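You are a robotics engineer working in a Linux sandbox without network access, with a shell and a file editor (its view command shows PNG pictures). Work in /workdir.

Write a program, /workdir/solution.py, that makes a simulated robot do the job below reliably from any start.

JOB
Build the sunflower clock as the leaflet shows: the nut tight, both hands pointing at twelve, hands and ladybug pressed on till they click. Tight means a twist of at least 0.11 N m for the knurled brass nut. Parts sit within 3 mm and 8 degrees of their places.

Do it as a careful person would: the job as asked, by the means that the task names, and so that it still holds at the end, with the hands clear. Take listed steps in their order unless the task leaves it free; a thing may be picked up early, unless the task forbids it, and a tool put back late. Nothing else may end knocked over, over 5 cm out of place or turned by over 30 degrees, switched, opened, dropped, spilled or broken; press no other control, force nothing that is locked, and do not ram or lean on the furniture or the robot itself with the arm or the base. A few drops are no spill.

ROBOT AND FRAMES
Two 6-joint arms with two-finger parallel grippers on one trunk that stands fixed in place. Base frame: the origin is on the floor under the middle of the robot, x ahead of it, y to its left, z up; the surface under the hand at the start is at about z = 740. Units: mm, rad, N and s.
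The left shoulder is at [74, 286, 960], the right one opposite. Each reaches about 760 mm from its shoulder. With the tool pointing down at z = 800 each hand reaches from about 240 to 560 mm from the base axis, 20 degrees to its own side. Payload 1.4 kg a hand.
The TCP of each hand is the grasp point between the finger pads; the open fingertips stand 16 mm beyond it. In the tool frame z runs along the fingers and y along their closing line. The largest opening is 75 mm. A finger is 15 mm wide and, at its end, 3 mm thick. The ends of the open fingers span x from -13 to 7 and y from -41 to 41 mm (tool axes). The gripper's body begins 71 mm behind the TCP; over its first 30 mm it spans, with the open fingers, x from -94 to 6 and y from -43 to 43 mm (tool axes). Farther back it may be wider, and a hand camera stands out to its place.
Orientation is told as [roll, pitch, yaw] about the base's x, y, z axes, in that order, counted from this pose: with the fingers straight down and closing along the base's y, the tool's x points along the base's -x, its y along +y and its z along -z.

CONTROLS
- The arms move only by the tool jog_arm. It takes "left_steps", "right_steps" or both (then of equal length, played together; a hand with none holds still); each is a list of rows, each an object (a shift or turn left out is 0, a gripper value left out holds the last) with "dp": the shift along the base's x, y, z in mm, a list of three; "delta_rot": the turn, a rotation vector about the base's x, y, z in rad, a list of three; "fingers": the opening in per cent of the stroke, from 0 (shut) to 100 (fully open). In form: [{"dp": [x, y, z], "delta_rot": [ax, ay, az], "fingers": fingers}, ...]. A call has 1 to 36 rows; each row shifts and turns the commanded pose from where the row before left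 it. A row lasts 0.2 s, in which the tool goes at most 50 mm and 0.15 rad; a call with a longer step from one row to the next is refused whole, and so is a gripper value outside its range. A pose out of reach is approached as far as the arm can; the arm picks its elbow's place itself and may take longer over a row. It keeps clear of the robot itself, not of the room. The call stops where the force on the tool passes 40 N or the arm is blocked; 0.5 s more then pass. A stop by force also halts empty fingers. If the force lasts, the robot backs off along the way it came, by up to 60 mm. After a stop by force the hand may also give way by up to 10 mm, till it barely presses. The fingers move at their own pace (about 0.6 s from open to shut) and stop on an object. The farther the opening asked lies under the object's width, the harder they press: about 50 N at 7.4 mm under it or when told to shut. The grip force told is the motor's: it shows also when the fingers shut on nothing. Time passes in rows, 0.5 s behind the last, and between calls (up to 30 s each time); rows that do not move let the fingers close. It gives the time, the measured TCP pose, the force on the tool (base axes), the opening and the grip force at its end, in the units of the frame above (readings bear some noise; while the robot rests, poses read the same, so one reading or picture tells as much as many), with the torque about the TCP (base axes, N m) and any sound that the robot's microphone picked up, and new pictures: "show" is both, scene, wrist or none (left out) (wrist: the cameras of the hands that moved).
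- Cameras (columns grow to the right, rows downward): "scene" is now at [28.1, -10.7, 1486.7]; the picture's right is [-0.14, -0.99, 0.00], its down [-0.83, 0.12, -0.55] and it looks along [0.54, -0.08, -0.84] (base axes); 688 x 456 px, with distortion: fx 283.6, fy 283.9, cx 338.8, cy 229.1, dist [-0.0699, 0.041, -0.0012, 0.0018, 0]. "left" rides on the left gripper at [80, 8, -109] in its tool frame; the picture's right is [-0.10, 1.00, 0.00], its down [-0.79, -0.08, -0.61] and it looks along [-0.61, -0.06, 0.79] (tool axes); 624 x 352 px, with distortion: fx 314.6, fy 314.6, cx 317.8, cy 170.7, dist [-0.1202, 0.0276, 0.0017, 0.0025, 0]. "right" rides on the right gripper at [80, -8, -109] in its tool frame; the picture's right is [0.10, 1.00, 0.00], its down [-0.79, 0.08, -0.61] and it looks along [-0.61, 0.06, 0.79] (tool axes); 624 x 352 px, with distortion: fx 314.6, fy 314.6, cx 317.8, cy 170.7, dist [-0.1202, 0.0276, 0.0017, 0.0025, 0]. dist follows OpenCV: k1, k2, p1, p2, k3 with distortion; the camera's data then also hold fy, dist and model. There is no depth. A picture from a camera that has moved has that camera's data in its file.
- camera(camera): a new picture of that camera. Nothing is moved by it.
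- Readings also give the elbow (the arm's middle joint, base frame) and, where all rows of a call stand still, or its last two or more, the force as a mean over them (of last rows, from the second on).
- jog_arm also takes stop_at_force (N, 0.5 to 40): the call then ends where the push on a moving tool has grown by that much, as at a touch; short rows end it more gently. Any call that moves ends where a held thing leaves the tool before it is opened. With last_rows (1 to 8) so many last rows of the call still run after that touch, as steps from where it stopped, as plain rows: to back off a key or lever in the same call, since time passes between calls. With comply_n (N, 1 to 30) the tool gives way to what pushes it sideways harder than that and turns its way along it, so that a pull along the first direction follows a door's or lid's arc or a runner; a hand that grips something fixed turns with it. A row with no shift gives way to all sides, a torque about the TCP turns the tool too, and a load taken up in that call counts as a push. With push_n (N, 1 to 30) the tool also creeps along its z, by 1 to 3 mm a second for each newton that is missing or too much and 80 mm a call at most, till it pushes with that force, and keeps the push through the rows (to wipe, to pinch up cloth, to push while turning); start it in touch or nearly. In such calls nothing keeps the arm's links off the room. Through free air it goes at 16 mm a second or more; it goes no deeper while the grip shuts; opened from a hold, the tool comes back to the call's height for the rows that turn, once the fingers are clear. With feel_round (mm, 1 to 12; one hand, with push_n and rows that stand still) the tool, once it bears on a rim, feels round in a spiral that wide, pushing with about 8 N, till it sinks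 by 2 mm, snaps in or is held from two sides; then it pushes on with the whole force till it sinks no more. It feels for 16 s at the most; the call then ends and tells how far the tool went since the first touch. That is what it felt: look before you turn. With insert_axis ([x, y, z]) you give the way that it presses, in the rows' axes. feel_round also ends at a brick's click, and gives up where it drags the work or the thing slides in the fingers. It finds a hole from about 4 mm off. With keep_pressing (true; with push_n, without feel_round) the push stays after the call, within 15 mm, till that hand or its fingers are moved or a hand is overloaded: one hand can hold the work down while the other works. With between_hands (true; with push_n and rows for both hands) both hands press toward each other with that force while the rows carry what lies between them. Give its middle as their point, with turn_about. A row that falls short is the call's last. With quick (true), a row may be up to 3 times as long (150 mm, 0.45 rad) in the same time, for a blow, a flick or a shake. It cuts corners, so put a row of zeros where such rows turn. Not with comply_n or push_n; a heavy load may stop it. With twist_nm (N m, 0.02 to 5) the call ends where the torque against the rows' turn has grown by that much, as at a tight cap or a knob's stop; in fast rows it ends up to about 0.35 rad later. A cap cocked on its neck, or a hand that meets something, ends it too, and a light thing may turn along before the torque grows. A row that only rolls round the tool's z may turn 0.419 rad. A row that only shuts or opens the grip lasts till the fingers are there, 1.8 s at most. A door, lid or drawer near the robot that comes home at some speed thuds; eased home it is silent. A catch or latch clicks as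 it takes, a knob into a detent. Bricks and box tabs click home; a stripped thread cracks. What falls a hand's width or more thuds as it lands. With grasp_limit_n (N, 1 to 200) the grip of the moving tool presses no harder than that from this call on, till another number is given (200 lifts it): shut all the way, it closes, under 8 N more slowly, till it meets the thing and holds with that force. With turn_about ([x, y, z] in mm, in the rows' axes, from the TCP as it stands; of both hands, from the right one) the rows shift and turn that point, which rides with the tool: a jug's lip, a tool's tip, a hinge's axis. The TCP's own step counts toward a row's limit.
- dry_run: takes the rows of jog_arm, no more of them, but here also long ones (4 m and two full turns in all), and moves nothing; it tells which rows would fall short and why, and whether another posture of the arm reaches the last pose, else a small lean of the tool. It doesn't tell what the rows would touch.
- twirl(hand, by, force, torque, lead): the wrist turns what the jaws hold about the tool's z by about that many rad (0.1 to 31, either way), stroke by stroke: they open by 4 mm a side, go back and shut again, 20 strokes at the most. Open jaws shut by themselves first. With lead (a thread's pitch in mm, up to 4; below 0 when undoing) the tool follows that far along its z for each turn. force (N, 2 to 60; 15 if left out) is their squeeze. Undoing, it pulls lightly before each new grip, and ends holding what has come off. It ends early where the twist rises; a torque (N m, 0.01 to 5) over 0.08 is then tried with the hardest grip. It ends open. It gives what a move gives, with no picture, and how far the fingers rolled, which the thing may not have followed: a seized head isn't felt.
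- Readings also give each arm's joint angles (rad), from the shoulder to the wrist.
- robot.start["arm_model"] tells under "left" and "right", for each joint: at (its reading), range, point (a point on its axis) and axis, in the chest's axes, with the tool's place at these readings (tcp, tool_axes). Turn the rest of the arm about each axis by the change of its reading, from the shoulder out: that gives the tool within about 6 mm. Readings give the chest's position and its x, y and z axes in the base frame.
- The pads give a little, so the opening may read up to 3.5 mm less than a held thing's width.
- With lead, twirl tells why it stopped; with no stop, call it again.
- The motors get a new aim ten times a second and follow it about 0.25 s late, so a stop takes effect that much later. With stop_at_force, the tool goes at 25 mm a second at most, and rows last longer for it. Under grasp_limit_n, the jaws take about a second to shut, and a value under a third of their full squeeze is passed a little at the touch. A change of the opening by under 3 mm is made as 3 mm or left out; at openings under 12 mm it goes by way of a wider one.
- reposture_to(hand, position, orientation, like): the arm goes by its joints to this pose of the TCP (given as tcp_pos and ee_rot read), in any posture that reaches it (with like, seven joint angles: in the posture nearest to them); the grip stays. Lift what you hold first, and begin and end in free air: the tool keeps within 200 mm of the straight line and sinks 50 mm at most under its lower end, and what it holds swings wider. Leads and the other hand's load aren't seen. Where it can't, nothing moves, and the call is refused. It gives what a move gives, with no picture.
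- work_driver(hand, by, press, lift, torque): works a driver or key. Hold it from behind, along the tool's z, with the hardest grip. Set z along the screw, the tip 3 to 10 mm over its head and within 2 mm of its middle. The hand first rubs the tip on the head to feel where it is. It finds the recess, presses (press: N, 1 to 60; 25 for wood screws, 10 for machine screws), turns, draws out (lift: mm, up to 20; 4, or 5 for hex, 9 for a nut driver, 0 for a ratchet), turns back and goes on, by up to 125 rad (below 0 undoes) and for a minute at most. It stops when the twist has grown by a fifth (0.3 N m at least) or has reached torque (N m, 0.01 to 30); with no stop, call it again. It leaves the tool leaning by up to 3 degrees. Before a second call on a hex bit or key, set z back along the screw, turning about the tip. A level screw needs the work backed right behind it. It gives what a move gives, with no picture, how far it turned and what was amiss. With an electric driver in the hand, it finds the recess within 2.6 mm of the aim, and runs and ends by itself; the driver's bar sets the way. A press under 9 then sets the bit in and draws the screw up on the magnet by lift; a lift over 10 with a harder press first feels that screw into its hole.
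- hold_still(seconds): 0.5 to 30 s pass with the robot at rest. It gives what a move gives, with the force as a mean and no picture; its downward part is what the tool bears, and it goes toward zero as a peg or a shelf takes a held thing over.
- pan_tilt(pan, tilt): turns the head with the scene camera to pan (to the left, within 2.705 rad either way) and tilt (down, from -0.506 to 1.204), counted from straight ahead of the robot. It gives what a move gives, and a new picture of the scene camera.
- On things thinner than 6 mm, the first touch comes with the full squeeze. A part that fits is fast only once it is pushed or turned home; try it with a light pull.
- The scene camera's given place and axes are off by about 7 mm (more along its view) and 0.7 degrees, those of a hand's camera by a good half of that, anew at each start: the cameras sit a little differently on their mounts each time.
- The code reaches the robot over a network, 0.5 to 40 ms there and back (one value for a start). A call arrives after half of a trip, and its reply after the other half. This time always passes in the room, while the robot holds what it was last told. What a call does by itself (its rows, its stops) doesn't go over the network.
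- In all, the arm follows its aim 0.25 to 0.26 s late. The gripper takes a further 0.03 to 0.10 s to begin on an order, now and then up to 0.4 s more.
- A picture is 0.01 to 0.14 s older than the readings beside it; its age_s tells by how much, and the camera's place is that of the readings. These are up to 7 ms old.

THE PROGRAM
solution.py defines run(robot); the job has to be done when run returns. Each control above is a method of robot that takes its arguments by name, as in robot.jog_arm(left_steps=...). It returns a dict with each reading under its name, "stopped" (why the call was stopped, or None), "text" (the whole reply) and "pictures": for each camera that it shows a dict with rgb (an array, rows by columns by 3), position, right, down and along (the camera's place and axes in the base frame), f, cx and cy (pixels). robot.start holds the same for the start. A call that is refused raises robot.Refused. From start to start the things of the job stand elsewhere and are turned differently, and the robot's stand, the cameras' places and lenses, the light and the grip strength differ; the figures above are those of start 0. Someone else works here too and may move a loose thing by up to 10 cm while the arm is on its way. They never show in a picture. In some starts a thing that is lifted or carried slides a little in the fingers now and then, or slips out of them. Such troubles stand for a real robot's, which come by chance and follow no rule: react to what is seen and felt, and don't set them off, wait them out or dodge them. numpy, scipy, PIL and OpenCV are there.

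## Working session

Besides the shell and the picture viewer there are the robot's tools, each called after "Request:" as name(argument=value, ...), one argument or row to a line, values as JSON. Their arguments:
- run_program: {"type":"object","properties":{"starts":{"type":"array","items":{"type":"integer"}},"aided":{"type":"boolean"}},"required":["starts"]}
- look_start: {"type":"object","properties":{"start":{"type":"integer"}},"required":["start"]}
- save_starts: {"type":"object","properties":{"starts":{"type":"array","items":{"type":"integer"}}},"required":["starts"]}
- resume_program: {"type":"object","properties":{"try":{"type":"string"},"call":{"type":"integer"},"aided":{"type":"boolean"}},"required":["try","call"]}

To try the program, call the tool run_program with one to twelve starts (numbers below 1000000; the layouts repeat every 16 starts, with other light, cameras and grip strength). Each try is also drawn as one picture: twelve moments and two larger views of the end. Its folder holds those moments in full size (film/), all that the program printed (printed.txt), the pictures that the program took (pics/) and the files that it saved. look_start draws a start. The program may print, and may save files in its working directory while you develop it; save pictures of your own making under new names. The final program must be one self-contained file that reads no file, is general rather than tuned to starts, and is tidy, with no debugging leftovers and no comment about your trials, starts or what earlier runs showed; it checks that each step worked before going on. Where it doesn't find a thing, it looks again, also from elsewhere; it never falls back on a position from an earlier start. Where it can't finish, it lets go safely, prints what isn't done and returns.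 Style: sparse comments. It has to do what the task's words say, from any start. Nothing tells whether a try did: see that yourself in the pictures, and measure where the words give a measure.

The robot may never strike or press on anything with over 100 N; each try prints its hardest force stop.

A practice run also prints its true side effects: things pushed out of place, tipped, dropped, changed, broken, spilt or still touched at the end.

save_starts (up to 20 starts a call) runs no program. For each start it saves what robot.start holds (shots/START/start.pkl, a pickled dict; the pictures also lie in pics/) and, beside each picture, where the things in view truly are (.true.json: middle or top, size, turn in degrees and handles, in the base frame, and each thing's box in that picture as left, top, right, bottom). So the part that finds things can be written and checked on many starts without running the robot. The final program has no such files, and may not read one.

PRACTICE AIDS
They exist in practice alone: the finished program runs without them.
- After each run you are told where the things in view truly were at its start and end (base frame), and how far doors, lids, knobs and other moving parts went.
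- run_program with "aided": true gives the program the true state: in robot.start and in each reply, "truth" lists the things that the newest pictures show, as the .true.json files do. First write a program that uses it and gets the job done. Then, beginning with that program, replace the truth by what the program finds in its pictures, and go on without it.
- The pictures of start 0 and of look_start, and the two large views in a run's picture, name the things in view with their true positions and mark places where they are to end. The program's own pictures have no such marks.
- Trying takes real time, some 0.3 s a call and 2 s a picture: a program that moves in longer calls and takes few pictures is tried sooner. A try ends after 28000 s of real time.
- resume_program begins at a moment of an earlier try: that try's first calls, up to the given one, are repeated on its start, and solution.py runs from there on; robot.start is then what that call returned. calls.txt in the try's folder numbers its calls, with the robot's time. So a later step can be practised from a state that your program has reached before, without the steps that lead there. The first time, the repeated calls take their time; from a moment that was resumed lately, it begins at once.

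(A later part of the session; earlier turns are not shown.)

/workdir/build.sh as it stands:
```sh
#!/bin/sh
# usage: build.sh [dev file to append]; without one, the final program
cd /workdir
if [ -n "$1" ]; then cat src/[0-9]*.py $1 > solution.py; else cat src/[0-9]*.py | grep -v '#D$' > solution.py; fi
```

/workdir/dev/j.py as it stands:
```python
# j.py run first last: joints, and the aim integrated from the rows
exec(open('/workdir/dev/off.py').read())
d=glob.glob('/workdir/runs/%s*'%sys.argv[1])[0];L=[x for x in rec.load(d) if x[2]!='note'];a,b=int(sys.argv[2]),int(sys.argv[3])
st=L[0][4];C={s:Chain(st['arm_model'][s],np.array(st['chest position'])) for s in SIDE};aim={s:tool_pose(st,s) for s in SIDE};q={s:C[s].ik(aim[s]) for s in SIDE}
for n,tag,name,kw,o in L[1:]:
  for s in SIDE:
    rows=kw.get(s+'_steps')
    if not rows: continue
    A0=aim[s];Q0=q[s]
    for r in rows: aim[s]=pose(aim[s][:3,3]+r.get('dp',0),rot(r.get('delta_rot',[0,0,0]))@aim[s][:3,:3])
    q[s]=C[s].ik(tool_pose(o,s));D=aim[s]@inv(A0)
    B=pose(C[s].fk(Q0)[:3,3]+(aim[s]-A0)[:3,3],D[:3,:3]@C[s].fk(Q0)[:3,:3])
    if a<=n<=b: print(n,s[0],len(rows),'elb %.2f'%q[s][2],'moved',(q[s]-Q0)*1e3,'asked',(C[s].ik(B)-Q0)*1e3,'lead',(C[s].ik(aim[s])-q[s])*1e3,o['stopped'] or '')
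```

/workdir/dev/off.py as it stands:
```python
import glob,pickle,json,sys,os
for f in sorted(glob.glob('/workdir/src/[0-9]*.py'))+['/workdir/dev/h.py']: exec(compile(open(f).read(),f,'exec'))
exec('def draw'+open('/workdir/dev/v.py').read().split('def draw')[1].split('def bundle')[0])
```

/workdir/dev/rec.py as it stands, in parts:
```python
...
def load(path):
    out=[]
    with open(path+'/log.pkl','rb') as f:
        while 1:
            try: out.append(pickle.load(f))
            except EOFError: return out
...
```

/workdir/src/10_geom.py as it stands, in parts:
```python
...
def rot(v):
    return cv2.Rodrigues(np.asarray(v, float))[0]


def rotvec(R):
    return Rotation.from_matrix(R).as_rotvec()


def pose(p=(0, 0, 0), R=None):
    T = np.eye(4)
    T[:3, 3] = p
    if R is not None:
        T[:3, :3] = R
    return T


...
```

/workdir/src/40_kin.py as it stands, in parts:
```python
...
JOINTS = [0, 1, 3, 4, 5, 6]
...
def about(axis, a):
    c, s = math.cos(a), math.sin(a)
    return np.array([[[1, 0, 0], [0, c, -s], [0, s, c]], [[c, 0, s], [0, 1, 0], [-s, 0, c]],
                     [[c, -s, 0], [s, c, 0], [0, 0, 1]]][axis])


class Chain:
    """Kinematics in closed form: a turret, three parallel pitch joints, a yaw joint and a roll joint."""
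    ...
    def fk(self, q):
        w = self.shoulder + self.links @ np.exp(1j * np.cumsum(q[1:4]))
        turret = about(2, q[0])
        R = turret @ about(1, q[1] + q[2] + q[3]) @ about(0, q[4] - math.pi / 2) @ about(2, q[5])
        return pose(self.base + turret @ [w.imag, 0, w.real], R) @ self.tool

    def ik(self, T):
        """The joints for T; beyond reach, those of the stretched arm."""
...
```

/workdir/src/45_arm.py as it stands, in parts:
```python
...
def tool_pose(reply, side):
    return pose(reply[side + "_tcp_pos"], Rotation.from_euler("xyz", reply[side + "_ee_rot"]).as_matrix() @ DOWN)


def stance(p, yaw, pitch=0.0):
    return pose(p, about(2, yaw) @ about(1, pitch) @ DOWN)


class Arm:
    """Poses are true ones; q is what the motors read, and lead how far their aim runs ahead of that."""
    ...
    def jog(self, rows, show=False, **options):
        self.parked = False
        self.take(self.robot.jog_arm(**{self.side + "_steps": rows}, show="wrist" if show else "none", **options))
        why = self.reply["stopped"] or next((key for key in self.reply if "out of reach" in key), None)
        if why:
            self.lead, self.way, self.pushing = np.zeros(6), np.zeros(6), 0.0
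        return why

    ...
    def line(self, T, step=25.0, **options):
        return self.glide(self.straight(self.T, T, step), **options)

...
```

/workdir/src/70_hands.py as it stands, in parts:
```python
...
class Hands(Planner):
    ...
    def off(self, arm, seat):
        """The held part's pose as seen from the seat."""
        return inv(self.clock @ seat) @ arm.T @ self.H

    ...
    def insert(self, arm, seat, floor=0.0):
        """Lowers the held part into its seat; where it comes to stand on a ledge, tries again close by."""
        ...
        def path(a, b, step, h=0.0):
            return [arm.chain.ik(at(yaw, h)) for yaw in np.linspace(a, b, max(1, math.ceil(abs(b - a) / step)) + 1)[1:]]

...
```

Request:
run_program(
  starts=[4],
  aided=true,
)

```text
start 4: the program ran to its end; ended at 276 s after 151 calls; force stops 0; side effects: none; picture: runs/025_start4/film.png
truly, at the start (base frame, mm): green clock back middle [377.0, -47.0, 758.0], turned -88.0 degrees; black clock movement middle [440.0, -216.0, 772.0], turned -123.0 degrees; orange petal middle [254.0, 196.0, 747.0], turned -89.0 degrees; yellow petal middle [380.0, 326.0, 747.0], turned 63.0 degrees; yellow petal middle [483.0, 350.0, 747.0], turned -170.0 degrees; orange petal middle [287.0, 393.0, 747.0], turned -110.0 degrees; yellow petal middle [312.0, 303.0, 747.0], turned 101.0 degrees; yellow petal middle [324.0, 495.0, 747.0], turned 34.0 degrees; orange petal middle [389.0, 104.0, 747.0], turned 30.0 degrees; yellow petal middle [558.0, 475.0, 747.0], turned 78.0 degrees; orange petal middle [509.0, 241.0, 747.0], turned -131.0 degrees; yellow petal middle [364.0, 215.0, 747.0], turned 22.0 degrees; yellow petal middle [561.0, 154.0, 747.0],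 turned 20.0 degrees; brown clock dial middle [521.0, -382.0, 771.0], turned -91.0 degrees; green leaf middle [266.0, -247.0, 747.0], turned 80.0 degrees; green leaf middle [357.0, -190.0, 747.0], turned -94.0 degrees
truly, at the end (base frame, mm): green clock back middle [377.0, -47.0, 758.0], turned -88.0 degrees; black clock movement middle [440.0, -216.0, 772.0], turned -123.0 degrees; orange petal middle [254.0, 196.0, 747.0], turned -89.0 degrees; yellow petal middle [380.0, 326.0, 747.0], turned 63.0 degrees; yellow petal middle [483.0, 350.0, 747.0], turned -170.0 degrees; orange petal middle [287.0, 393.0, 747.0], turned -110.0 degrees; yellow petal middle [312.0, 303.0, 747.0], turned 101.0 degrees; yellow petal middle [324.0, 495.0, 747.0], turned 34.0 degrees; orange petal middle [389.0, 104.0, 747.0], turned 30.0 degrees; yellow petal middle [558.0, 475.0, 747.0], turned 78.0 degrees; orange petal middle [509.0, 241.0, 747.0], turned -131.0 degrees; yellow petal middle [364.0, 215.0, 747.0], turned 22.0 degrees; yellow petal middle [561.0, 154.0, 747.0], turned 20.0 degrees; brown clock dial middle [521.0, -382.0, 771.0], turned -91.0 degrees; green leaf middle [266.0, -247.0, 747.0], turned 80.0 degrees; green leaf middle [357.0, -190.0, 747.0], turned -94.0 degrees
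```

```bash
cd /workdir && cat runs/025*/log.txt | cut -c1-330
```

```text
at 480 0 [-0.8   1.25  0.54  1.34  1.58 -0.01]
fast       mean [-2.56  0.64 -5.2 ] sd [1.23 0.54 3.03] sdj [1.24 0.6  3.02] sdt [1.22 0.54 3.04] first [0.81 0.23 1.59]
slow       mean [-1.11  0.22 -5.6 ] sd [0.89 0.35 1.04] sdj [0.97 0.35 1.19] sdt [0.83 0.36 0.89] first [-0.47  0.05 -0.12]
slow+roll  mean [ 0.66  0.01 -5.56] sd [0.71 0.26 2.04] sdj [0.65 0.29 2.07] sdt [0.78 0.3  2.02] first [ 0.13 -0.31  2.1 ]
vertical   mean [ 2.51  0.18 -2.6 ] sd [1.97 0.35 4.23] sdj [1.9  0.35 4.13] sdt [2.04 0.43 4.32] first [0.81 0.58 1.29]
from out   mean [ 6.88  3.61 11.36] sd [1.04 1.42 0.74] sdj [1.07 1.49 0.63] sdt [1.03 1.35 0.87] first [ 2.07 -3.32 -0.97]
from in    mean [ 5.4   9.07 16.49] sd [0.7  0.6  0.51] sdj [0.73 0.69 0.43] sdt [0.69 0.57 0.61] first [-0.03 -0.54 -1.33]
spiral     mean [ 4.44  8.81 20.57] sd [0.72 0.61 3.85] sdj [0.71 0.65 3.95] sdt [0.73 0.59 3.76] first [ 0.79  0.61 -3.98]
at 400 0 [-0.78  0.79  1.32  1.03  1.57  0.02]
fast       mean [ 7.52  8.19 38.13] sd [0.96 0.56 1.1 ] sdj [0.99 0.61 1.14] sdt [0.95 0.53 1.06] first [-1.06 -0.41 -2.29]
slow       mean [ 8.62  7.71 38.85] sd [0.84 0.45 0.82] sdj [0.84 0.44 0.86] sdt [0.86 0.46 0.78] first [-1.26 -0.18 -2.17]
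slow+roll  mean [10.69  6.6  41.22] sd [1.45 0.29 2.57] sdj [1.45 0.4  2.68] sdt [1.47 0.27 2.47] first [-2.92 -0.65 -5.42]
vertical   mean [10.83  6.03 40.65] sd [0.56 0.63 0.72] sdj [0.54 0.64 0.66] sdt [0.58 0.67 0.8 ] first [ 0.15  0.24 -0.83]
from out   mean [ 9.    6.13 34.46] sd [0.59 0.51 0.53] sdj [0.5  0.43 0.48] sdt [0.68 0.6  0.61] first [0.04 0.19 0.38]
from in    mean [ 9.29  6.35 41.47] sd [0.59 0.21 0.59] sdj [0.63 0.24 0.67] sdt [0.56 0.21 0.55] first [-0.45 -0.38  0.02]
spiral     mean [10.    4.67 40.64] sd [0.5  0.19 1.48] sdj [0.46 0.2  1.51] sdt [0.58 0.26 1.48] first [ 1.15 -0.69  0.28]
at 500 -0.35 [-0.79  0.84  1.2   0.74  1.57  0.  ]
fast       mean [11.23  5.43 43.85] sd [0.75 0.72 1.35] sdj [0.85 0.67 1.34] sdt [0.68 0.8  1.41] first [-0.3  -0.47  0.27]
slow       mean [11.67  5.29 42.81] sd [0.91 0.71 1.74] sdj [0.94 0.78 1.73] sdt [0.88 0.67 1.76] first [-0.58  0.58 -2.42]
slow+roll  mean [13.88  4.83 43.17] sd [0.83 0.48 1.35] sdj [0.8  0.51 1.31] sdt [0.88 0.51 1.41] first [-3.45  0.32 -3.52]
vertical   mean [12.81  4.04 38.81] sd [0.63 0.6  1.46] sdj [0.64 0.63 1.49] sdt [0.63 0.6  1.44] first [1.84 1.16 4.7 ]
from out   mean [11.    4.6  32.18] sd [0.58 0.42 1.3 ] sdj [0.53 0.48 1.25] sdt [0.64 0.38 1.35] first [1.21 0.26 1.14]
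from in    mean [10.65  4.29 41.63] sd [0.76 0.45 0.83] sdj [0.7  0.51 0.71] sdt [0.86 0.43 0.95] first [ 2.09 -0.52  2.57]
spiral     mean [11.72  2.33 40.41] sd [0.32 0.51 1.18] sdj [0.38 0.54 1.15] sdt [0.33 0.52 1.23] first [1.15 0.18 1.18]
```

```bash
cd /workdir && ls runs/025*; sed -n 1,40p runs/025*/calls.txt | cut -c1-300
```

```text
calls.txt
film
film.png
log.txt
pics
printed.txt
solution.py
1 3.0 s jog_arm
2 6.0 s jog_arm
3 7.3 s jog_arm
4 8.6 s jog_arm
5 10.0 s jog_arm
6 11.3 s jog_arm
7 12.6 s jog_arm
8 14.0 s jog_arm
9 15.3 s jog_arm
10 17.4 s jog_arm
11 19.6 s jog_arm
12 21.7 s jog_arm
13 23.8 s jog_arm
14 25.9 s jog_arm
15 28.1 s jog_arm
16 30.4 s jog_arm
17 32.5 s jog_arm
18 34.7 s jog_arm
19 36.8 s jog_arm
20 38.9 s jog_arm
21 41.1 s jog_arm
22 43.2 s jog_arm
23 45.3 s jog_arm
24 46.9 s jog_arm
25 48.4 s jog_arm
26 50.1 s jog_arm
27 51.6 s jog_arm
28 53.2 s jog_arm
29 54.7 s jog_arm
30 56.2 s jog_arm
31 57.0 s jog_arm
32 57.7 s jog_arm
33 58.4 s jog_arm
34 59.2 s jog_arm
35 59.9 s jog_arm
36 60.6 s jog_arm
37 61.4 s jog_arm
38 63.3 s jog_arm
39 65.2 s jog_arm
40 67.2 s jog_arm
```

```bash
cd /workdir && cat > dev/e3.py <<'E'
import sys;sys.path.insert(0,'/workdir/dev');import rec
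np.set_printoptions(precision=2,suppress=True,linewidth=200)
def log(*a): pass
def snapshot(j): pass
def run(robot):
    robot=rec.Rec(robot)
    A=Arm(robot,'right');f=open('log.txt','w');rng=np.random.default_rng(1)
    aim=[A.chain.fk(A.q)]
    def P(*a): print(*a,file=f,flush=True)
    def go(Ts):
        R=[]
        for T in Ts:
            R.append({'dp':(T-aim[0])[:3,3].tolist(),'delta_rot':rotvec(T[:3,:3]@aim[0][:3,:3].T).tolist()});aim[0]=T
        why=A.jog(R)
        if why: P(robot.n,why)
    def goto(T,n=12):
        Q=A.chain.ik(aim[0]);D=A.chain.ik(T)-Q;go([A.chain.fk(Q+D*k/n) for k in range(1,n+1)])
    b=-0.8;B=about(2,b)
    goto(stance(A.chain.base+B@[300,0,930],b))
    E=stance(A.chain.base+B@[455,0,800],b,0);goto(E);P('at',A.q)
    at=lambda o,a=0:pose(E[:3,3]+B@o,about(2,a)@E[:3,:3])
    o=np.zeros(3)
    for d,n in (([0,0.3,0],20),([0,-0.3,0],20),([-0.3,0,0],25),([0.3,0,0],25),([0,0,-0.6],25),([0,0,0.6],25)):
        for k in range(n):
            o=o+d;go([at(o)])
    for k in range(10): go([at(o,0.02*(k%2))])
    for k in range(10): go([at(o+[0,6*(k%2),0])])
    for k in range(10): go([at(o+[0,2*(k%2),0])])
    for k in range(120):
        s=rng.choice([1,3,8]);p=np.clip(o+rng.normal(0,s,3)*[0.6,0.6,1.2],[-12,-12,-15],[6,12,20]);n=rng.choice([1,1,3])
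        go([at(o+(p-o)*(i+1)/n) for i in range(n)]);o=p
E
./build.sh dev/e3.py
```

```text
(no output)
```

Request:
run_program(
  starts=[4],
  aided=true,
)

```text
start 4: the program ran to its end; ended at 235 s after 292 calls; force stops 0; side effects: none; picture: runs/026_start4/film.png
truly, at the start (base frame, mm): green clock back middle [377.0, -47.0, 758.0], turned -88.0 degrees; black clock movement middle [440.0, -216.0, 772.0], turned -123.0 degrees; orange petal middle [254.0, 196.0, 747.0], turned -89.0 degrees; yellow petal middle [380.0, 326.0, 747.0], turned 63.0 degrees; yellow petal middle [483.0, 350.0, 747.0], turned -170.0 degrees; orange petal middle [287.0, 393.0, 747.0], turned -110.0 degrees; yellow petal middle [312.0, 303.0, 747.0], turned 101.0 degrees; yellow petal middle [324.0, 495.0, 747.0], turned 34.0 degrees; orange petal middle [389.0, 104.0, 747.0], turned 30.0 degrees; yellow petal middle [558.0, 475.0, 747.0], turned 78.0 degrees; orange petal middle [509.0, 241.0, 747.0], turned -131.0 degrees; yellow petal middle [364.0, 215.0, 747.0], turned 22.0 degrees; yellow petal middle [561.0, 154.0, 747.0], turned 20.0 degrees; brown clock dial middle [521.0, -382.0, 771.0], turned -91.0 degrees; green leaf middle [266.0, -247.0, 747.0], turned 80.0 degrees; green leaf middle [357.0, -190.0, 747.0], turned -94.0 degrees
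truly, at the end (base frame, mm): green clock back middle [377.0, -47.0, 758.0], turned -88.0 degrees; black clock movement middle [440.0, -216.0, 772.0], turned -123.0 degrees; orange petal middle [254.0, 196.0, 747.0], turned -89.0 degrees; yellow petal middle [380.0, 326.0, 747.0], turned 63.0 degrees; yellow petal middle [483.0, 350.0, 747.0], turned -170.0 degrees; orange petal middle [287.0, 393.0, 747.0], turned -110.0 degrees; yellow petal middle [312.0, 303.0, 747.0], turned 101.0 degrees; yellow petal middle [324.0, 495.0, 747.0], turned 34.0 degrees; orange petal middle [389.0, 104.0, 747.0], turned 30.0 degrees; yellow petal middle [558.0, 475.0, 747.0], turned 78.0 degrees; orange petal middle [509.0, 241.0, 747.0], turned -131.0 degrees; yellow petal middle [364.0, 215.0, 747.0], turned 22.0 degrees; yellow petal middle [561.0, 154.0, 747.0], turned 20.0 degrees; brown clock dial middle [521.0, -382.0, 771.0], turned -91.0 degrees; green leaf middle [266.0, -247.0, 747.0], turned 80.0 degrees; green leaf middle [357.0, -190.0, 747.0], turned -94.0 degrees
```

```bash
cd /workdir && cat runs/026*/log.txt; cat > dev/j4.py <<'E'
exec(open('/workdir/dev/off.py').read())
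d=glob.glob('/workdir/runs/%s*'%sys.argv[1])[0];L=[x for x in rec.load(d) if x[2]!='note']
st=L[0][4];s='right';c=Chain(st['arm_model'][s],np.array(st['chest position']));aim=tool_pose(st,s)
CALLS=[]
for n,tag,name,kw,o in L[1:]:
    A=[]
    for r in kw[s+'_steps']: aim=pose(aim[:3,3]+r.get('dp',0),rot(r.get('delta_rot',[0,0,0]))@aim[:3,:3]);A.append(aim)
    CALLS.append((A,np.array(o[s+'_joint angles'])[JOINTS],c.ik(tool_pose(o,s)),np.r_[o[s+'_contact_force'],o[s+'_moment']]))
pickle.dump(CALLS,open('/workdir/dev/calls.pkl','wb'))
if __name__=='__main__':
    a=np.array([c.ik(x[0][-1]) for x in CALLS])[1:];j=np.array([x[1] for x in CALLS])[1:];t=np.array([x[2] for x in CALLS])[1:];w=np.array([x[3] for x in CALLS])[1:]
    n=int(sys.argv[2]);m=int(sys.argv[3]);W=1500;img=np.full((6*170,W,3),255,np.uint8)
    for k in range(6):
        lo,hi=min(a[n:m,k].min(),j[n:m,k].min())-.002,max(a[n:m,k].max(),j[n:m,k].max())+.002
        for v in np.arange(math.ceil(lo*100),hi*100)/100:
            y=int(k*170+165-160*(v-lo)/(hi-lo));cv2.line(img,(0,y),(W,y),(220,220,220),1)
        for x,col in((a,(0,0,0)),(j,(0,0,255)),(t,(255,100,0))):
            p=np.c_[np.arange(m-n)*W/(m-n),k*170+165-160*(x[n:m,k]-lo)/(hi-lo)].astype(np.int32);cv2.polylines(img,[p],False,col,1,cv2.LINE_AA)
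        cv2.line(img,(0,k*170),(W,k*170),(0,160,0),1)
    cv2.imwrite('/workdir/view/s.png',img)
E
python dev/j4.py 026 0 171
```

```text
at [-0.8   1.06  0.93  1.15  1.57 -0.  ]
```

View /workdir/view/s.png

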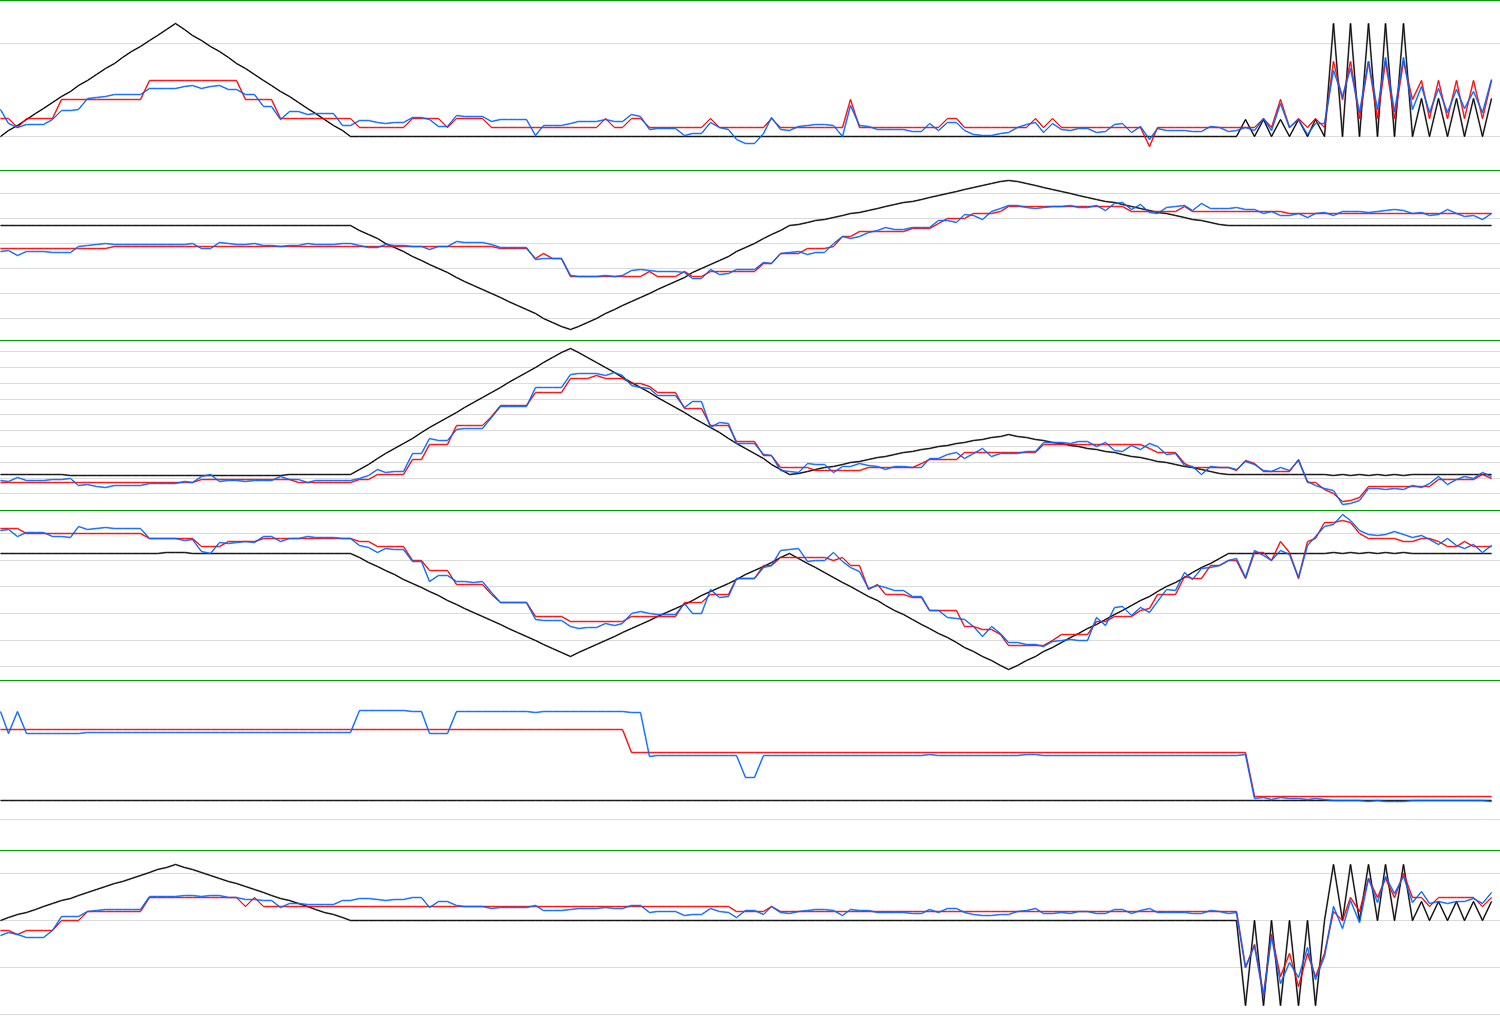

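```bash
cd /workdir && cat > dev/j5.py <<'E'
exec(open('/workdir/dev/off.py').read())
CALLS=pickle.load(open('/workdir/dev/calls.pkl','rb'));st=pickle.load(open('/workdir/shots/4/start.pkl','rb'));c=Chain(st['arm_model']['right'],np.array(st['chest position']))
a=np.array([c.ik(x[0][-1]) for x in CALLS]);j=np.array([(x[1]*2+x[2])/3 for x in CALLS]);nr=np.array([len(x[0]) for x in CALLS]);P=np.array([x[0][-1][:3,3] for x in CALLS])
B=about(2,-0.8)
R=np.zeros_like(a)
for k in range(6):
    best=min(((np.std((r:=j[1:,k]-np.clip(j[:-1,k],a[1:,k]-m-f,a[1:,k]-m+f))[170:]),f,m) for f in np.arange(0,20)*1e-3 for m in np.arange(-6,6,.5)*1e-3))
    _,f,m=best;R[1:,k]=j[1:,k]-np.clip(j[:-1,k],a[1:,k]-m-f,a[1:,k]-m+f);print(k,np.array(best)*1e3)
for n in range(172,235): print(n,nr[n],'step',B.T@(P[n]-P[n-1]),'asked',((a[n]-a[n-1])*1e3).round()[:4],'moved',((j[n]-j[n-1])*1e3).round()[:4],'lead',((a[n]-j[n])*1e3).round()[:5],'xyz',B.T@(c.fk(j[n])[:3,3]-P[n]))
E
python dev/j5.py
```

```text
0 [ 1.4  4.  -1. ]
1 [ 1.8 17.   2.5]
2 [ 5.6 10.  -6. ]
3 [2.9 5.  5.5]
4 [ 0.  1. -1.]
5 [ 1.   4.  -1.5]
172 1 step [ 1.5 -1.4 -4.7] asked [-3. 14. -8. -6.] moved [-2.  0.  1. -2.] lead [-3.  9. -8. -6. -0.] xyz [-2.3  1.2  2.6]
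173 1 step [ 0.3 -0.3  0.7] asked [-1.  1. -4.  4.] moved [-1. -0. -4.  0.] lead [-2. 10. -8. -3. -0.] xyz [-1.4  0.9  2.9]
174 1 step [0.5 0.1 2. ] asked [  0.   1. -10.   9.] moved [-0.  0. -6.  4.] lead [ -2.  11. -12.   2.  -0.] xyz [-1.1  0.8  2.2]
175 1 step [-0.8 -2.3  5.7] asked [ -5. -11.  -2.  13.] moved [-3. -0.  1.  7.] lead [ -3.   1. -15.   8.  -0.] xyz [-2.3  1.6 -3.1]
176 1 step [-1.4 -3.8 -2.5] asked [ -8.  -6.  21. -15.] moved [-5.  0. -0. -4.] lead [-5. -5.  6. -4. -0.] xyz [ 0.1  2.7 -0.9]
177 3 step [-0.2  0.8  1.2] asked [ 2. -2. -0.  3.] moved [ 0. -2.  4. -1.] lead [-4. -6.  2. -0. -0.] xyz [-0.3  1.9 -2.2]
178 3 step [-9.1 -0.8 -4.1] asked [ -2. -45. 103. -58.] moved [ -0. -35. 100. -54.] lead [ -6. -16.   6.  -4.  -0.] xyz [-1.8  2.8 -5.5]
179 1 step [  1.   10.2 -10.7] asked [ 21.  19.   6. -26.] moved [ 10.   1.  13. -28.] lead [ 5.  2. -1. -1. -0.] xyz [-0.2 -2.4  0.7]
180 3 step [3.7 1.2 2.4] asked [  2.  16. -41.  25.] moved [  4.   1. -24.  12.] lead [  3.  17. -18.  12.  -0.] xyz [ 0.3 -1.6  3.1]
181 1 step [-7.6  0.8  1. ] asked [  2. -40.  74. -33.] moved [  3.  -6.  58. -23.] lead [  2. -17.  -2.   2.  -0.] xyz [-3.1 -1.2 -7.6]
182 3 step [-0.  -0.3 -6.2] asked [ -1.   9.   9. -17.] moved [ -0.   2.   3. -11.] lead [  2. -10.   4.  -4.  -0.] xyz [-1.6 -0.8 -3.4]
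183 1 step [0.2 0.1 0. ] asked [ 0.  1. -2.  1.] moved [ 0. -1. -0.  0.] lead [ 2. -8.  2. -3. -0.] xyz [-1.5 -0.9 -2.8]
184 3 step [1.6 0.6 0. ] asked [  1.   8. -15.   7.] moved [ 0.  1.  1. -1.] lead [  3.  -1. -14.   5.  -0.] xyz [-3.4 -1.3 -3.4]
185 3 step [-0.9  1.6  0. ] asked [ 3. -4.  8. -4.] moved [ 2. -1. -0. -0.] lead [ 4. -4. -6.  1. -0.] xyz [-2.2 -1.9 -2.7]
186 3 step [-0.1 -6.   0. ] asked [-12.  -1.   2.  -1.] moved [-5.  0. -1. -1.] lead [-3. -5. -4.  1. -0.] xyz [-1.7  1.7 -2.8]
187 1 step [ 1.3 -4.7  0. ] asked [-10.   6. -13.   6.] moved [-6. -0. -2.  2.] lead [ -7.   2. -15.   5.  -0.] xyz [-2.9  3.5 -2.3]
188 1 step [-2.1  1.1  7.3] asked [  2. -21.  10.  11.] moved [-0.  0. -1. 11.] lead [ -5. -19.  -4.   6.  -0.] xyz [-3.   2.2 -8.9]
189 3 step [ 1.2  5.9 -2.9] asked [12. 10. -8. -2.] moved [ 6. -0.  1. -1.] lead [  2.  -9. -12.   4.  -0.] xyz [-4.2 -0.9 -6.2]
190 1 step [3.6 1.2 8.6] asked [  2.   7. -49.  42.] moved [  2.  -1. -41.  32.] lead [  2.  -1. -20.  15.  -0.] xyz [-2.7 -1.2 -5.1]
191 3 step [-2.7 -0.2 -1.6] asked [ -0. -12.  29. -17.] moved [-1. -1. 10. -5.] lead [  3. -12.  -1.   3.  -0.] xyz [-1.6 -1.6 -5.3]
192 1 step [ 0.1 -1.  -1.4] asked [-2.  2.  1. -4.] moved [ 0. -0.  3. -1.] lead [ 1. -9. -3. -0. -0.] xyz [-2.5 -0.6 -4.5]
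193 1 step [ 0.4 -0.4 -0. ] asked [-1.  2. -4.  2.] moved [ 1.  1. -1.  1.] lead [-0. -8. -6.  1. -0.] xyz [-2.9  0.1 -4.5]
194 1 step [2.2 4.2 2.5] asked [  9.   9. -27.  18.] moved [  4.   1. -14.   8.] lead [  4.   1. -19.  10.  -0.] xyz [-3.  -1.9 -4. ]
195 1 step [-0.5  1.9 -8.1] asked [  4.   8.  17. -25.] moved [  5.  -0.   2. -17.] lead [ 3.  9. -3.  2. -0.] xyz [ 1.  -1.4  3.1]
196 1 step [ 0.1 -2.6  1.2] asked [-5. -2. -2.  3.] moved [-2.  0. -0.  1.] lead [-0.  7. -5.  4. -0.] xyz [0.8 0.1 1.9]
197 1 step [ 0.5 -0.1  0.8] asked [-0.  2. -6.  5.] moved [ 0. -0.  1.  2.] lead [ -0.   9. -12.   7.  -0.] xyz [-0.3  0.3  1.1]
198 1 step [ 0.2 -0.5 -1.8] asked [-1.  4.  1. -4.] moved [-0.  0. -0.  0.] lead [ -1.  12. -11.   3.  -0.] xyz [-0.5  0.8  2.9]
199 1 step [-0.1 -0.4  0.2] asked [-1. -1.  0.  0.] moved [-1. -1.  1. -1.] lead [ -1.  12. -11.   4.  -0.] xyz [-0.4  0.6  2.8]
200 3 step [4.1 0.2 0.1] asked [  0.  22. -43.  21.] moved [  0.  14. -33.  13.] lead [ -1.  20. -20.  12.  -0.] xyz [0.2 0.6 3.8]
201 1 step [ 0.3 -0.6  0.8] asked [-1.  0. -4.  4.] moved [-0.  2. -8.  6.] lead [ -2.  18. -17.  10.  -0.] xyz [0.2 1.1 3.8]
202 3 step [-2.7 -4.4  2.2] asked [ -9. -18.  26.  -8.] moved [-6. -2. 10.  0.] lead [-5.  2. -2.  2. -0.] xyz [0.1 2.5 0.3]
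203 1 step [-1.8 -2.3  2.1] asked [ -5. -12.  15.  -3.] moved [-5. -1. 18. -2.] lead [ -5. -10.  -5.   1.  -0.] xyz [-2.8  2.4 -5.3]
204 1 step [-0.3 -0.2  0.6] asked [-0. -2.  2.  0.] moved [ 0.  1. -1.  2.] lead [ -5. -13.  -2.  -1.  -0.] xyz [-2.9  2.7 -5.9]
205 3 step [ 1.3 -0.8 -8.1] asked [ -2.  18.  -1. -17.] moved [ -0.  -0.   2. -16.] lead [-7.  5. -5. -1. -0.] xyz [-1.   3.3  1.1]
206 3 step [-1.7  0.  -2.5] asked [  0.  -5.  21. -15.] moved [ -2.  -0.  17. -16.] lead [-5. -0. -2. -0. -0.] xyz [-0.7  2.6 -0.5]
207 1 step [ 0.9 -0.   0. ] asked [-0.  4. -9.  4.] moved [ 1.  2. -0.  1.] lead [ -7.   2. -10.   3.  -0.] xyz [-1.9  3.2 -1.2]
208 3 step [-0.3 -0.1  0.5] asked [-0. -2.  2.  0.] moved [-1. -2.  1. -1.] lead [ -6.   2. -10.   5.  -0.] xyz [-1.4  2.8 -1. ]
209 1 step [-5.   4.  -0.5] asked [  8. -24.  49. -25.] moved [  5.  -7.  39. -17.] lead [ -3. -15.   1.  -3.  -0.] xyz [-3.2  1.2 -6. ]
210 3 step [-0.  -0.7  5.9] asked [-1. -8. -8. 16.] moved [-4. -6. -2.  9.] lead [ -1. -17.  -6.   4.  -0.] xyz [-3.7  0.2 -8.4]
211 3 step [ 0.1 -1.3 -0. ] asked [-3.  0. -1.  0.] moved [-0. -2.  0. -0.] lead [ -3. -15.  -7.   5.  -0.] xyz [-3.6  1.4 -7.8]
212 3 step [-0.1 -3.   2.2] asked [-6. -3. -2.  6.] moved [-3. -3.  0.  3.] lead [ -6. -15. -10.   7.  -0.] xyz [-3.7  2.9 -8.4]
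213 3 step [3.2 9.5 2. ] asked [ 19.  14. -34.  21.] moved [ 10.   2. -33.  22.] lead [  3.  -3. -11.   7.  -0.] xyz [-2.2 -1.5 -3.6]
214 1 step [-0.6 -0.3  1. ] asked [-1. -4.  4.  0.] moved [-2. -1.  1.  1.] lead [ 4. -7. -8.  6. -0.] xyz [-2.  -1.9 -4.6]
215 1 step [ 0.8 -8.   8. ] asked [-16.  -6. -22.  27.] moved [ -5.  -1. -24.  29.] lead [ -7. -11.  -5.   4.  -0.] xyz [-2.3  3.3 -6. ]
216 1 step [-3.4  3.1 12.6] asked [  6. -32.  10.  22.] moved [  2. -28.   5.  17.] lead [ -3. -15.  -1.   9.  -0.] xyz [-0.2  1.1 -6.9]
217 3 step [ 0.3 -1.7  3.3] asked [ -3.  -2. -10.  12.] moved [-2. -1. -1. 12.] lead [ -4. -16. -10.   9.  -0.] xyz [-3.2  2.  -9.3]
218 3 step [-0.3 -0.5  0. ] asked [-1. -2.  3. -1.] moved [ 0. -4. -0. -0.] lead [ -5. -14.  -7.   8.  -0.] xyz [-2.2  2.6 -7.8]
219 1 step [ 0.3 -0.8  0. ] asked [-2.  2. -3.  1.] moved [-2. -0.  0.  0.] lead [ -5. -12. -10.   9.  -0.] xyz [-2.6  2.4 -7.7]
220 1 step [-0.3  0.1 -5.8] asked [  0.   4.  15. -20.] moved [ 0.  2.  0. -7.] lead [-5. -9.  4. -4. -0.] xyz [-1.   2.4 -2.9]
221 1 step [ 0.1  0.3 -1.3] asked [ 1.  2.  2. -3.] moved [-0.  0.  2. -3.] lead [-4. -7.  4. -4. -0.] xyz [-0.8  2.  -2.1]
222 3 step [ 1.2 -0.6  0.4] asked [ -1.   6. -13.   7.] moved [-0. -0.  0. -0.] lead [-5. -1. -9.  3. -0.] xyz [-2.   2.7 -2.5]
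223 3 step [-0.  -2.3  6.7] asked [ -5.  -7. -14.  21.] moved [-5. -1. -4. 12.] lead [ -5.  -7. -19.  12.  -0.] xyz [-3.6  2.6 -7.3]
224 1 step [-0.5  0.9 -2.3] asked [  2.  -1.  10. -10.] moved [ 2.  1.  0. -1.] lead [-5. -9. -8.  3. -0.] xyz [-3.   2.4 -5.6]
225 1 step [-0.7 -0.2 -4.2] asked [ -1.   1.  16. -17.] moved [ -2.  -2.   9. -15.] lead [-3. -7. -2.  2. -0.] xyz [-1.   1.7 -3.2]
226 1 step [ 0.  -0.6  0.2] asked [-1. -0. -0.  1.] moved [-0.  1. -1.  1.] lead [-5. -7. -1.  1. -0.] xyz [-1.1  2.3 -3.4]
227 1 step [ 3.6 -1.6 -1.3] asked [ -3.  21. -34.  13.] moved [ -3.   2. -12.   5.] lead [ -5.  12. -23.  10.  -0.] xyz [-2.6  2.4 -0.2]
228 1 step [-0.3 -0.8  0.6] asked [-2. -2.  2.  0.] moved [-2. -1. -2. -1.] lead [ -5.  10. -19.  11.  -0.] xyz [-1.3  2.4  0. ]
229 1 step [-0.4  0.2  0.5] asked [ 0. -3.  4. -1.] moved [ 0.  0. -0.  0.] lead [ -4.   7. -15.  10.  -0.] xyz [-0.8  2.2 -0.4]
230 3 step [-2.9  0.8  0.9] asked [  1. -16.  27. -11.] moved [-0. -2. 20. -5.] lead [-3. -7. -8.  5. -0.] xyz [-2.3  1.4 -4.8]
231 1 step [ 0.5 -0.4 -1.4] asked [-1.  4. -2. -2.] moved [ 0.  1. -1. -0.] lead [-4. -4. -9.  3. -0.] xyz [-2.4  1.9 -3.6]
232 1 step [-0.1  0.1 -1.9] asked [ 0.  2.  5. -6.] moved [-0. -0.  4. -5.] lead [-3. -2. -8.  2. -0.] xyz [-2.2  1.6 -2.4]
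233 3 step [-0.4 -6.4  5.9] asked [-13.  -8.  -9.  17.] moved [-13.   0.  -1.   8.] lead [ -3.  -9. -17.  11.  -0.] xyz [-3.7  1.6 -7.9]
234 1 step [ 0.2 -0.  -0.1] asked [ 0.  1. -2.  1.] moved [ 1.  0. -0.  0.] lead [ -4.  -9. -19.  12.  -0.] xyz [-3.9  2.2 -7.8]
```

```bash
cd /workdir && awk -F'[][]' '($2>=62 && $2<=69)||($2>=207 && $2<=225)' runs/021_start4/log.txt | cut -c1-150; python dev/j.py 021_start4 62 69;python dev/j.py 021_start4 207 225
```

```text
[62]    miss [-0.3  0.9  0.5  0.1 -0.2 -0.1]
[63]    orange petal 0.93 57 [ 0.2  0.1 -0.  -0.   0.  -0. ]
[64]    clock 0.81 285 [-1.7  0.5 -0.1 -0.3  0.5  0.1]
[64]    orange petal 0.97 60 [ 0.1 -0.2  0.6 -0.4  1.   0.2]
[64]   over [ 3.1  1.6 28.1 -0.5 -0.5 -0. ]
[65]    clock 0.74 267 [-1.2 -1.3 -1.2  0.1 -0.1 -0.2]
[65]    orange petal 0.96 60 [ 0.2 -0.2  0.6 -0.3  1.1  0.1]
[65]   hover [-4.4  1.8 21.8  0.6  0.7 -0. ]
[68]   wrist [-1.6 10.2  0.3 -1.2 -0.4 -0.1]
[69]    clock 0.80 167 [ 0.4  0.5  0.3  0.1 -0.1  0. ]
[69]    orange petal 0.86 54 [ 0.4 -0.1  0.2 -0.3  0.2  0.1]
[69]   landed [-1.3 -0.2  0.1  0.3 -0.1  0. ] [0.2, -0.9, 3.8] 
[207]    miss [-0.9  1.8 -1.   0.3  0.2 -0. ]
[208]    yellow petal 0.79 49 [-0.2  0.2  0.1 -0.   0.   0.2]
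[209]    clock 0.60 331 [ 1.3  1.2 -0.8  1.   0.2  0.1]
[209]    yellow petal 0.78 48 [-0.3 -0.1  1.3  0.1  0.9 -0.1]
[209]    SLID 1.6 px
[209]   over [ 4.4  1.5 28.8  1.2  1.3 -0.2]
[210]    clock 0.56 284 [-1.   0.3 -0.2 -0.5 -0.2  0. ]
[210]    yellow petal 0.88 55 [ 0.5 -0.   0.7  0.   0.   0. ]
[210]   hover [-3.5 -0.2 18.7 -0.6  0.   0.1]
[213]   wrist [ 0.   7.  12.4 -0.1  0.3 -0. ]
[214]    clock 0.53 266 [ 0.3 -1.4 -0.7 -0.1  0.1 -0.2]
[214]    yellow petal 0.87 54 [ 0.5  0.   0.9 -0.   0.7 -0.2]
[214]   landed [-8.5  2.  10.7  0.3  2.1  0.3] [0.5, -0.7, 3.6] 
[214]   stood at [-8.5  2. ] on 11.0
[216]    clock 0.55 269 [-0.4  0.4  1.2 -0.   0.   0.1]
[216]    yellow petal 0.85 53 [ 0.4  0.1  0.8  0.   0.4 -0.2]
[216]   hover [-1.8  1.1 14.5  0.1  0.1 -0.2]
[219]   wrist [-0.2  3.3 -2.9 -0.7 -0.4 -0. ]
[220]    clock 0.56 228 [ 0.4 -0.1 -1.4 -0.4 -0.3  0.2]
[220]    yellow petal 0.60 37 [ 0.5  0.1  0.3 -0.5  0.1 -0.5]
[220]   landed [ 3.6 -0.6  8.4 -0.3 -1.1 -0. ] [-0.2, -0.6, 7.6] 
[220]   stood at [ 5.7 -0.8] on 11.0
[222]    clock 0.54 259 [-0.1 -0.1  1.2  0.2  0.2 -0.2]
[222]    yellow petal 0.65 41 [-0.5  0.2  0.5 -0.3 -0.  -0.7]
[222]    SLID 1.7 px
[222]   hover [-2.   1.4 15.3 -0.2  0.4 -0.4]
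[224]   wrist [ 0.   4.3 -4.9  0.2 -0.2  0.1]
[225]    clock 0.53 220 [ 0.1  0.3 -1.5 -0.2 -0.1  0.3]
[225]    yellow petal 0.82 52 [-0.1  0.   0.9 -0.   1.1 -0.1]
[225]   landed [ 3.5 -0.5 11.  -0.3 -0.9 -0.3] [-0.4, 0.0, 8.8] 
[225]   stood at [ 3.5 -0.5] on 11.0
62 l 2 elb 1.29 moved [  2.3   2.7  12.5 -10.7  -5.7  -0.5] asked [ 11.    6.5   2.7  -3.5 -12.6   0.2] lead [ 4.4 11.   1.8 -2.4 -2.   2.6] 
63 l 2 elb 1.28 moved [ 2.9  1.2 -1.9  0.7  0.   0.9] asked [-0. -0.  0.  0.  0. -0.] lead [ 1.6  9.8  3.7 -3.1 -2.   1.7] 
64 l 13 elb 1.26 moved [-799.8  -93.3  -22.8  130.1   12.7   12.7] asked [-794.1 -125.6  -32.4  137.    12.5   25.4] lead [  2.6 -25.9   0.1   1.1  -2.6   9.8] 
65 l 3 elb 1.29 moved [ 11.5   1.6  27.6 -57.2  -7.3   9. ] asked [ 15.4  39.6  30.4 -57.   -9.4   5.8] lead [ 6.4  9.5  7.5 -0.8 -4.6  6.8] 
66 l 2 elb 1.29 moved [ 0.5  1.5 -2.8 -1.2  8.2  0.1] asked [ -1.7 -20.7  -3.6  -1.7  20.4  -5.1] lead [  4.2 -13.3   7.5  -1.2   7.9   1.9] 
67 l 2 elb 1.29 moved [ 1.4 -2.1  3.2 -2.7  1.2  0.3] asked [ 0.5  1.6 -3.2  0.2  4.6  0.2] lead [ 3.4 -9.6  1.2  1.6 11.3  1.7] 
68 l 2 elb 1.29 moved [ 2.   1.5 -1.3  6.9  6.   0.7] asked [ 1.4 -2.3  3.8  4.3  0.   0.3] lead [  2.7 -13.4   6.3  -0.9   5.3   1.3] 
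69 l 10 elb 1.32 moved [ -9.3  33.4  28.6 -52.  -10.1  -1.9] asked [-13.4  60.1  29.6 -53.5 -26.9  -9.3] lead [ -1.5  11.9   9.8  -3.7 -11.7  -5.8] 
207 l 2 elb 0.95 moved [ -0.4  -4.4  19.  -16.5  -1.6  -4.3] asked [  0.3 -29.4  32.  -12.8  -3.3 -13.4] lead [ 5.2 -9.9  9.7 -2.3 -3.1 -6.7] 
208 l 2 elb 0.95 moved [ 1.6  0.1 -0.1  5.3 -0.4 -1.4] asked [ 0. -0. -0.  0. -0.  0.] lead [  3.6 -10.1   9.8  -7.6  -2.7  -5.3] 
209 l 22 elb 1.42 moved [-1094.7  -343.3   464.5  -121.6    11.3 -2365.6] asked [-1100.8  -347.    451.   -124.9    10.7 -2365.2] lead [ -3.2  -8.9 -15.5  11.4  -3.9  -5.4] 
210 l 3 elb 1.35 moved [  6.4  62.1 -67.6  27.6 -19.6  -4.6] asked [ 12.9  90.2 -74.2  31.9 -19.4  -2.8] lead [  3.2  18.2 -20.5  15.1  -3.6  -3.4] 
211 l 2 elb 1.34 moved [ -1.6   1.1 -11.7   9.3   0.6   0.4] asked [ -3.  -12.8   4.4  -5.8  11.4   4.7] lead [ 1.8  4.  -4.  -0.1  7.2  1.1] 
212 l 2 elb 1.33 moved [ -1.5   0.2 -11.6  -5.8   3.1  -1.3] asked [ -1.6   1.3 -10.6  -6.3   2.3   0.3] lead [ 1.6  5.2 -3.  -0.7  6.4  2.7] 
213 l 2 elb 1.31 moved [ -0.6   0.7 -18.   -4.6   1.5   1.7] asked [ -1.4   0.1 -10.   -5.1   3.3  -1.2] lead [ 0.8  4.6  5.  -1.1  8.3 -0.3] 
214 l 12 elb 1.39 moved [  3.4  -2.6  77.2 -73.7   0.3  -0.6] asked [  7.    8.9  89.8 -75.1   0.7   3. ] lead [ 4.5 17.1 16.2 -2.2  8.6  3.5] 
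215 l 2 elb 1.38 moved [-1.1 -0.2 -1.8  2.   0.1  0.9] asked [ -4.3 -10.3 -22.8   3.3  -4.6  -1.8] lead [ 1.3  5.5 -3.3 -1.   4.2  0.5] 
216 l 3 elb 1.37 moved [  0.7  -1.  -14.7  49.4   7.4   6.2] asked [  4.3 -18.4 -15.4  54.5   9.1  10.4] lead [  4.9 -11.9  -3.8   4.1   5.9   4.6] 
217 l 2 elb 1.37 moved [ 1.2 -1.1  3.9 -0.   1.  -3.8] asked [ -4.7  18.    3.7   2.1  -7.  -14.4] lead [-1.1  6.6 -3.1  5.9 -2.3 -5.9] 
218 l 2 elb 1.38 moved [-4.1  0.2  3.6  0.4 -2.7  0.9] asked [ 1.4 -1.2  4.  -0.  -0.   4.9] lead [ 4.4  5.2 -2.7  5.4  0.3 -2. ] 
219 l 2 elb 1.38 moved [ 1.2  1.5  2.1  4.6  0.9 -0.8] asked [-4.2  0.4  3.2  0.2 -1.2  0.8] lead [-1.   4.1 -1.6  1.  -1.8 -0.4] 
220 l 9 elb 1.39 moved [  1.5   6.4  13.7 -21.7   1.5  -2.5] asked [  7.6  41.5  25.9 -59.    2.6  -0.2] lead [  5.   39.6  10.1 -36.   -0.6   1.9] 
221 l 2 elb 1.39 moved [-0.9 -1.7 -1.9  3.8  2.2  1.1] asked [ -4.8 -30.9 -15.   37.2   3.1  -3. ] lead [ 1.2  7.3  2.5 -4.9  0.3 -2.1] 
222 l 3 elb 1.37 moved [  3.1  -1.1 -19.   -1.3  -2.7  -1.8] asked [  6.  -20.1 -15.6  -4.2  -3.1   1. ] lead [  4.  -12.2   6.5  -7.9  -0.1   0.6] 
223 l 2 elb 1.38 moved [-2.5 -0.1  8.1 -0.7 -2.8 -7.5] asked [ -2.9  18.7   3.5  10.1  -4.1 -13.9] lead [ 3.6  6.2  2.3  2.8 -1.7 -5.7] 
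224 l 2 elb 1.39 moved [ 0.7  0.4  8.3  1.2 -0.5 -1.4] asked [-2.4 -0.3  8.6 -0.4 -1.8  4.9] lead [ 0.5  5.6  2.6  1.2 -3.1  0.5] 
225 l 9 elb 1.39 moved [ 4.7  5.6  1.4 -6.4  9.9  4.7] asked [  9.6  44.3  22.8 -54.1  12.6   9.8] lead [  5.4  45.1  22.9 -46.1  -0.5   5.7] 
```

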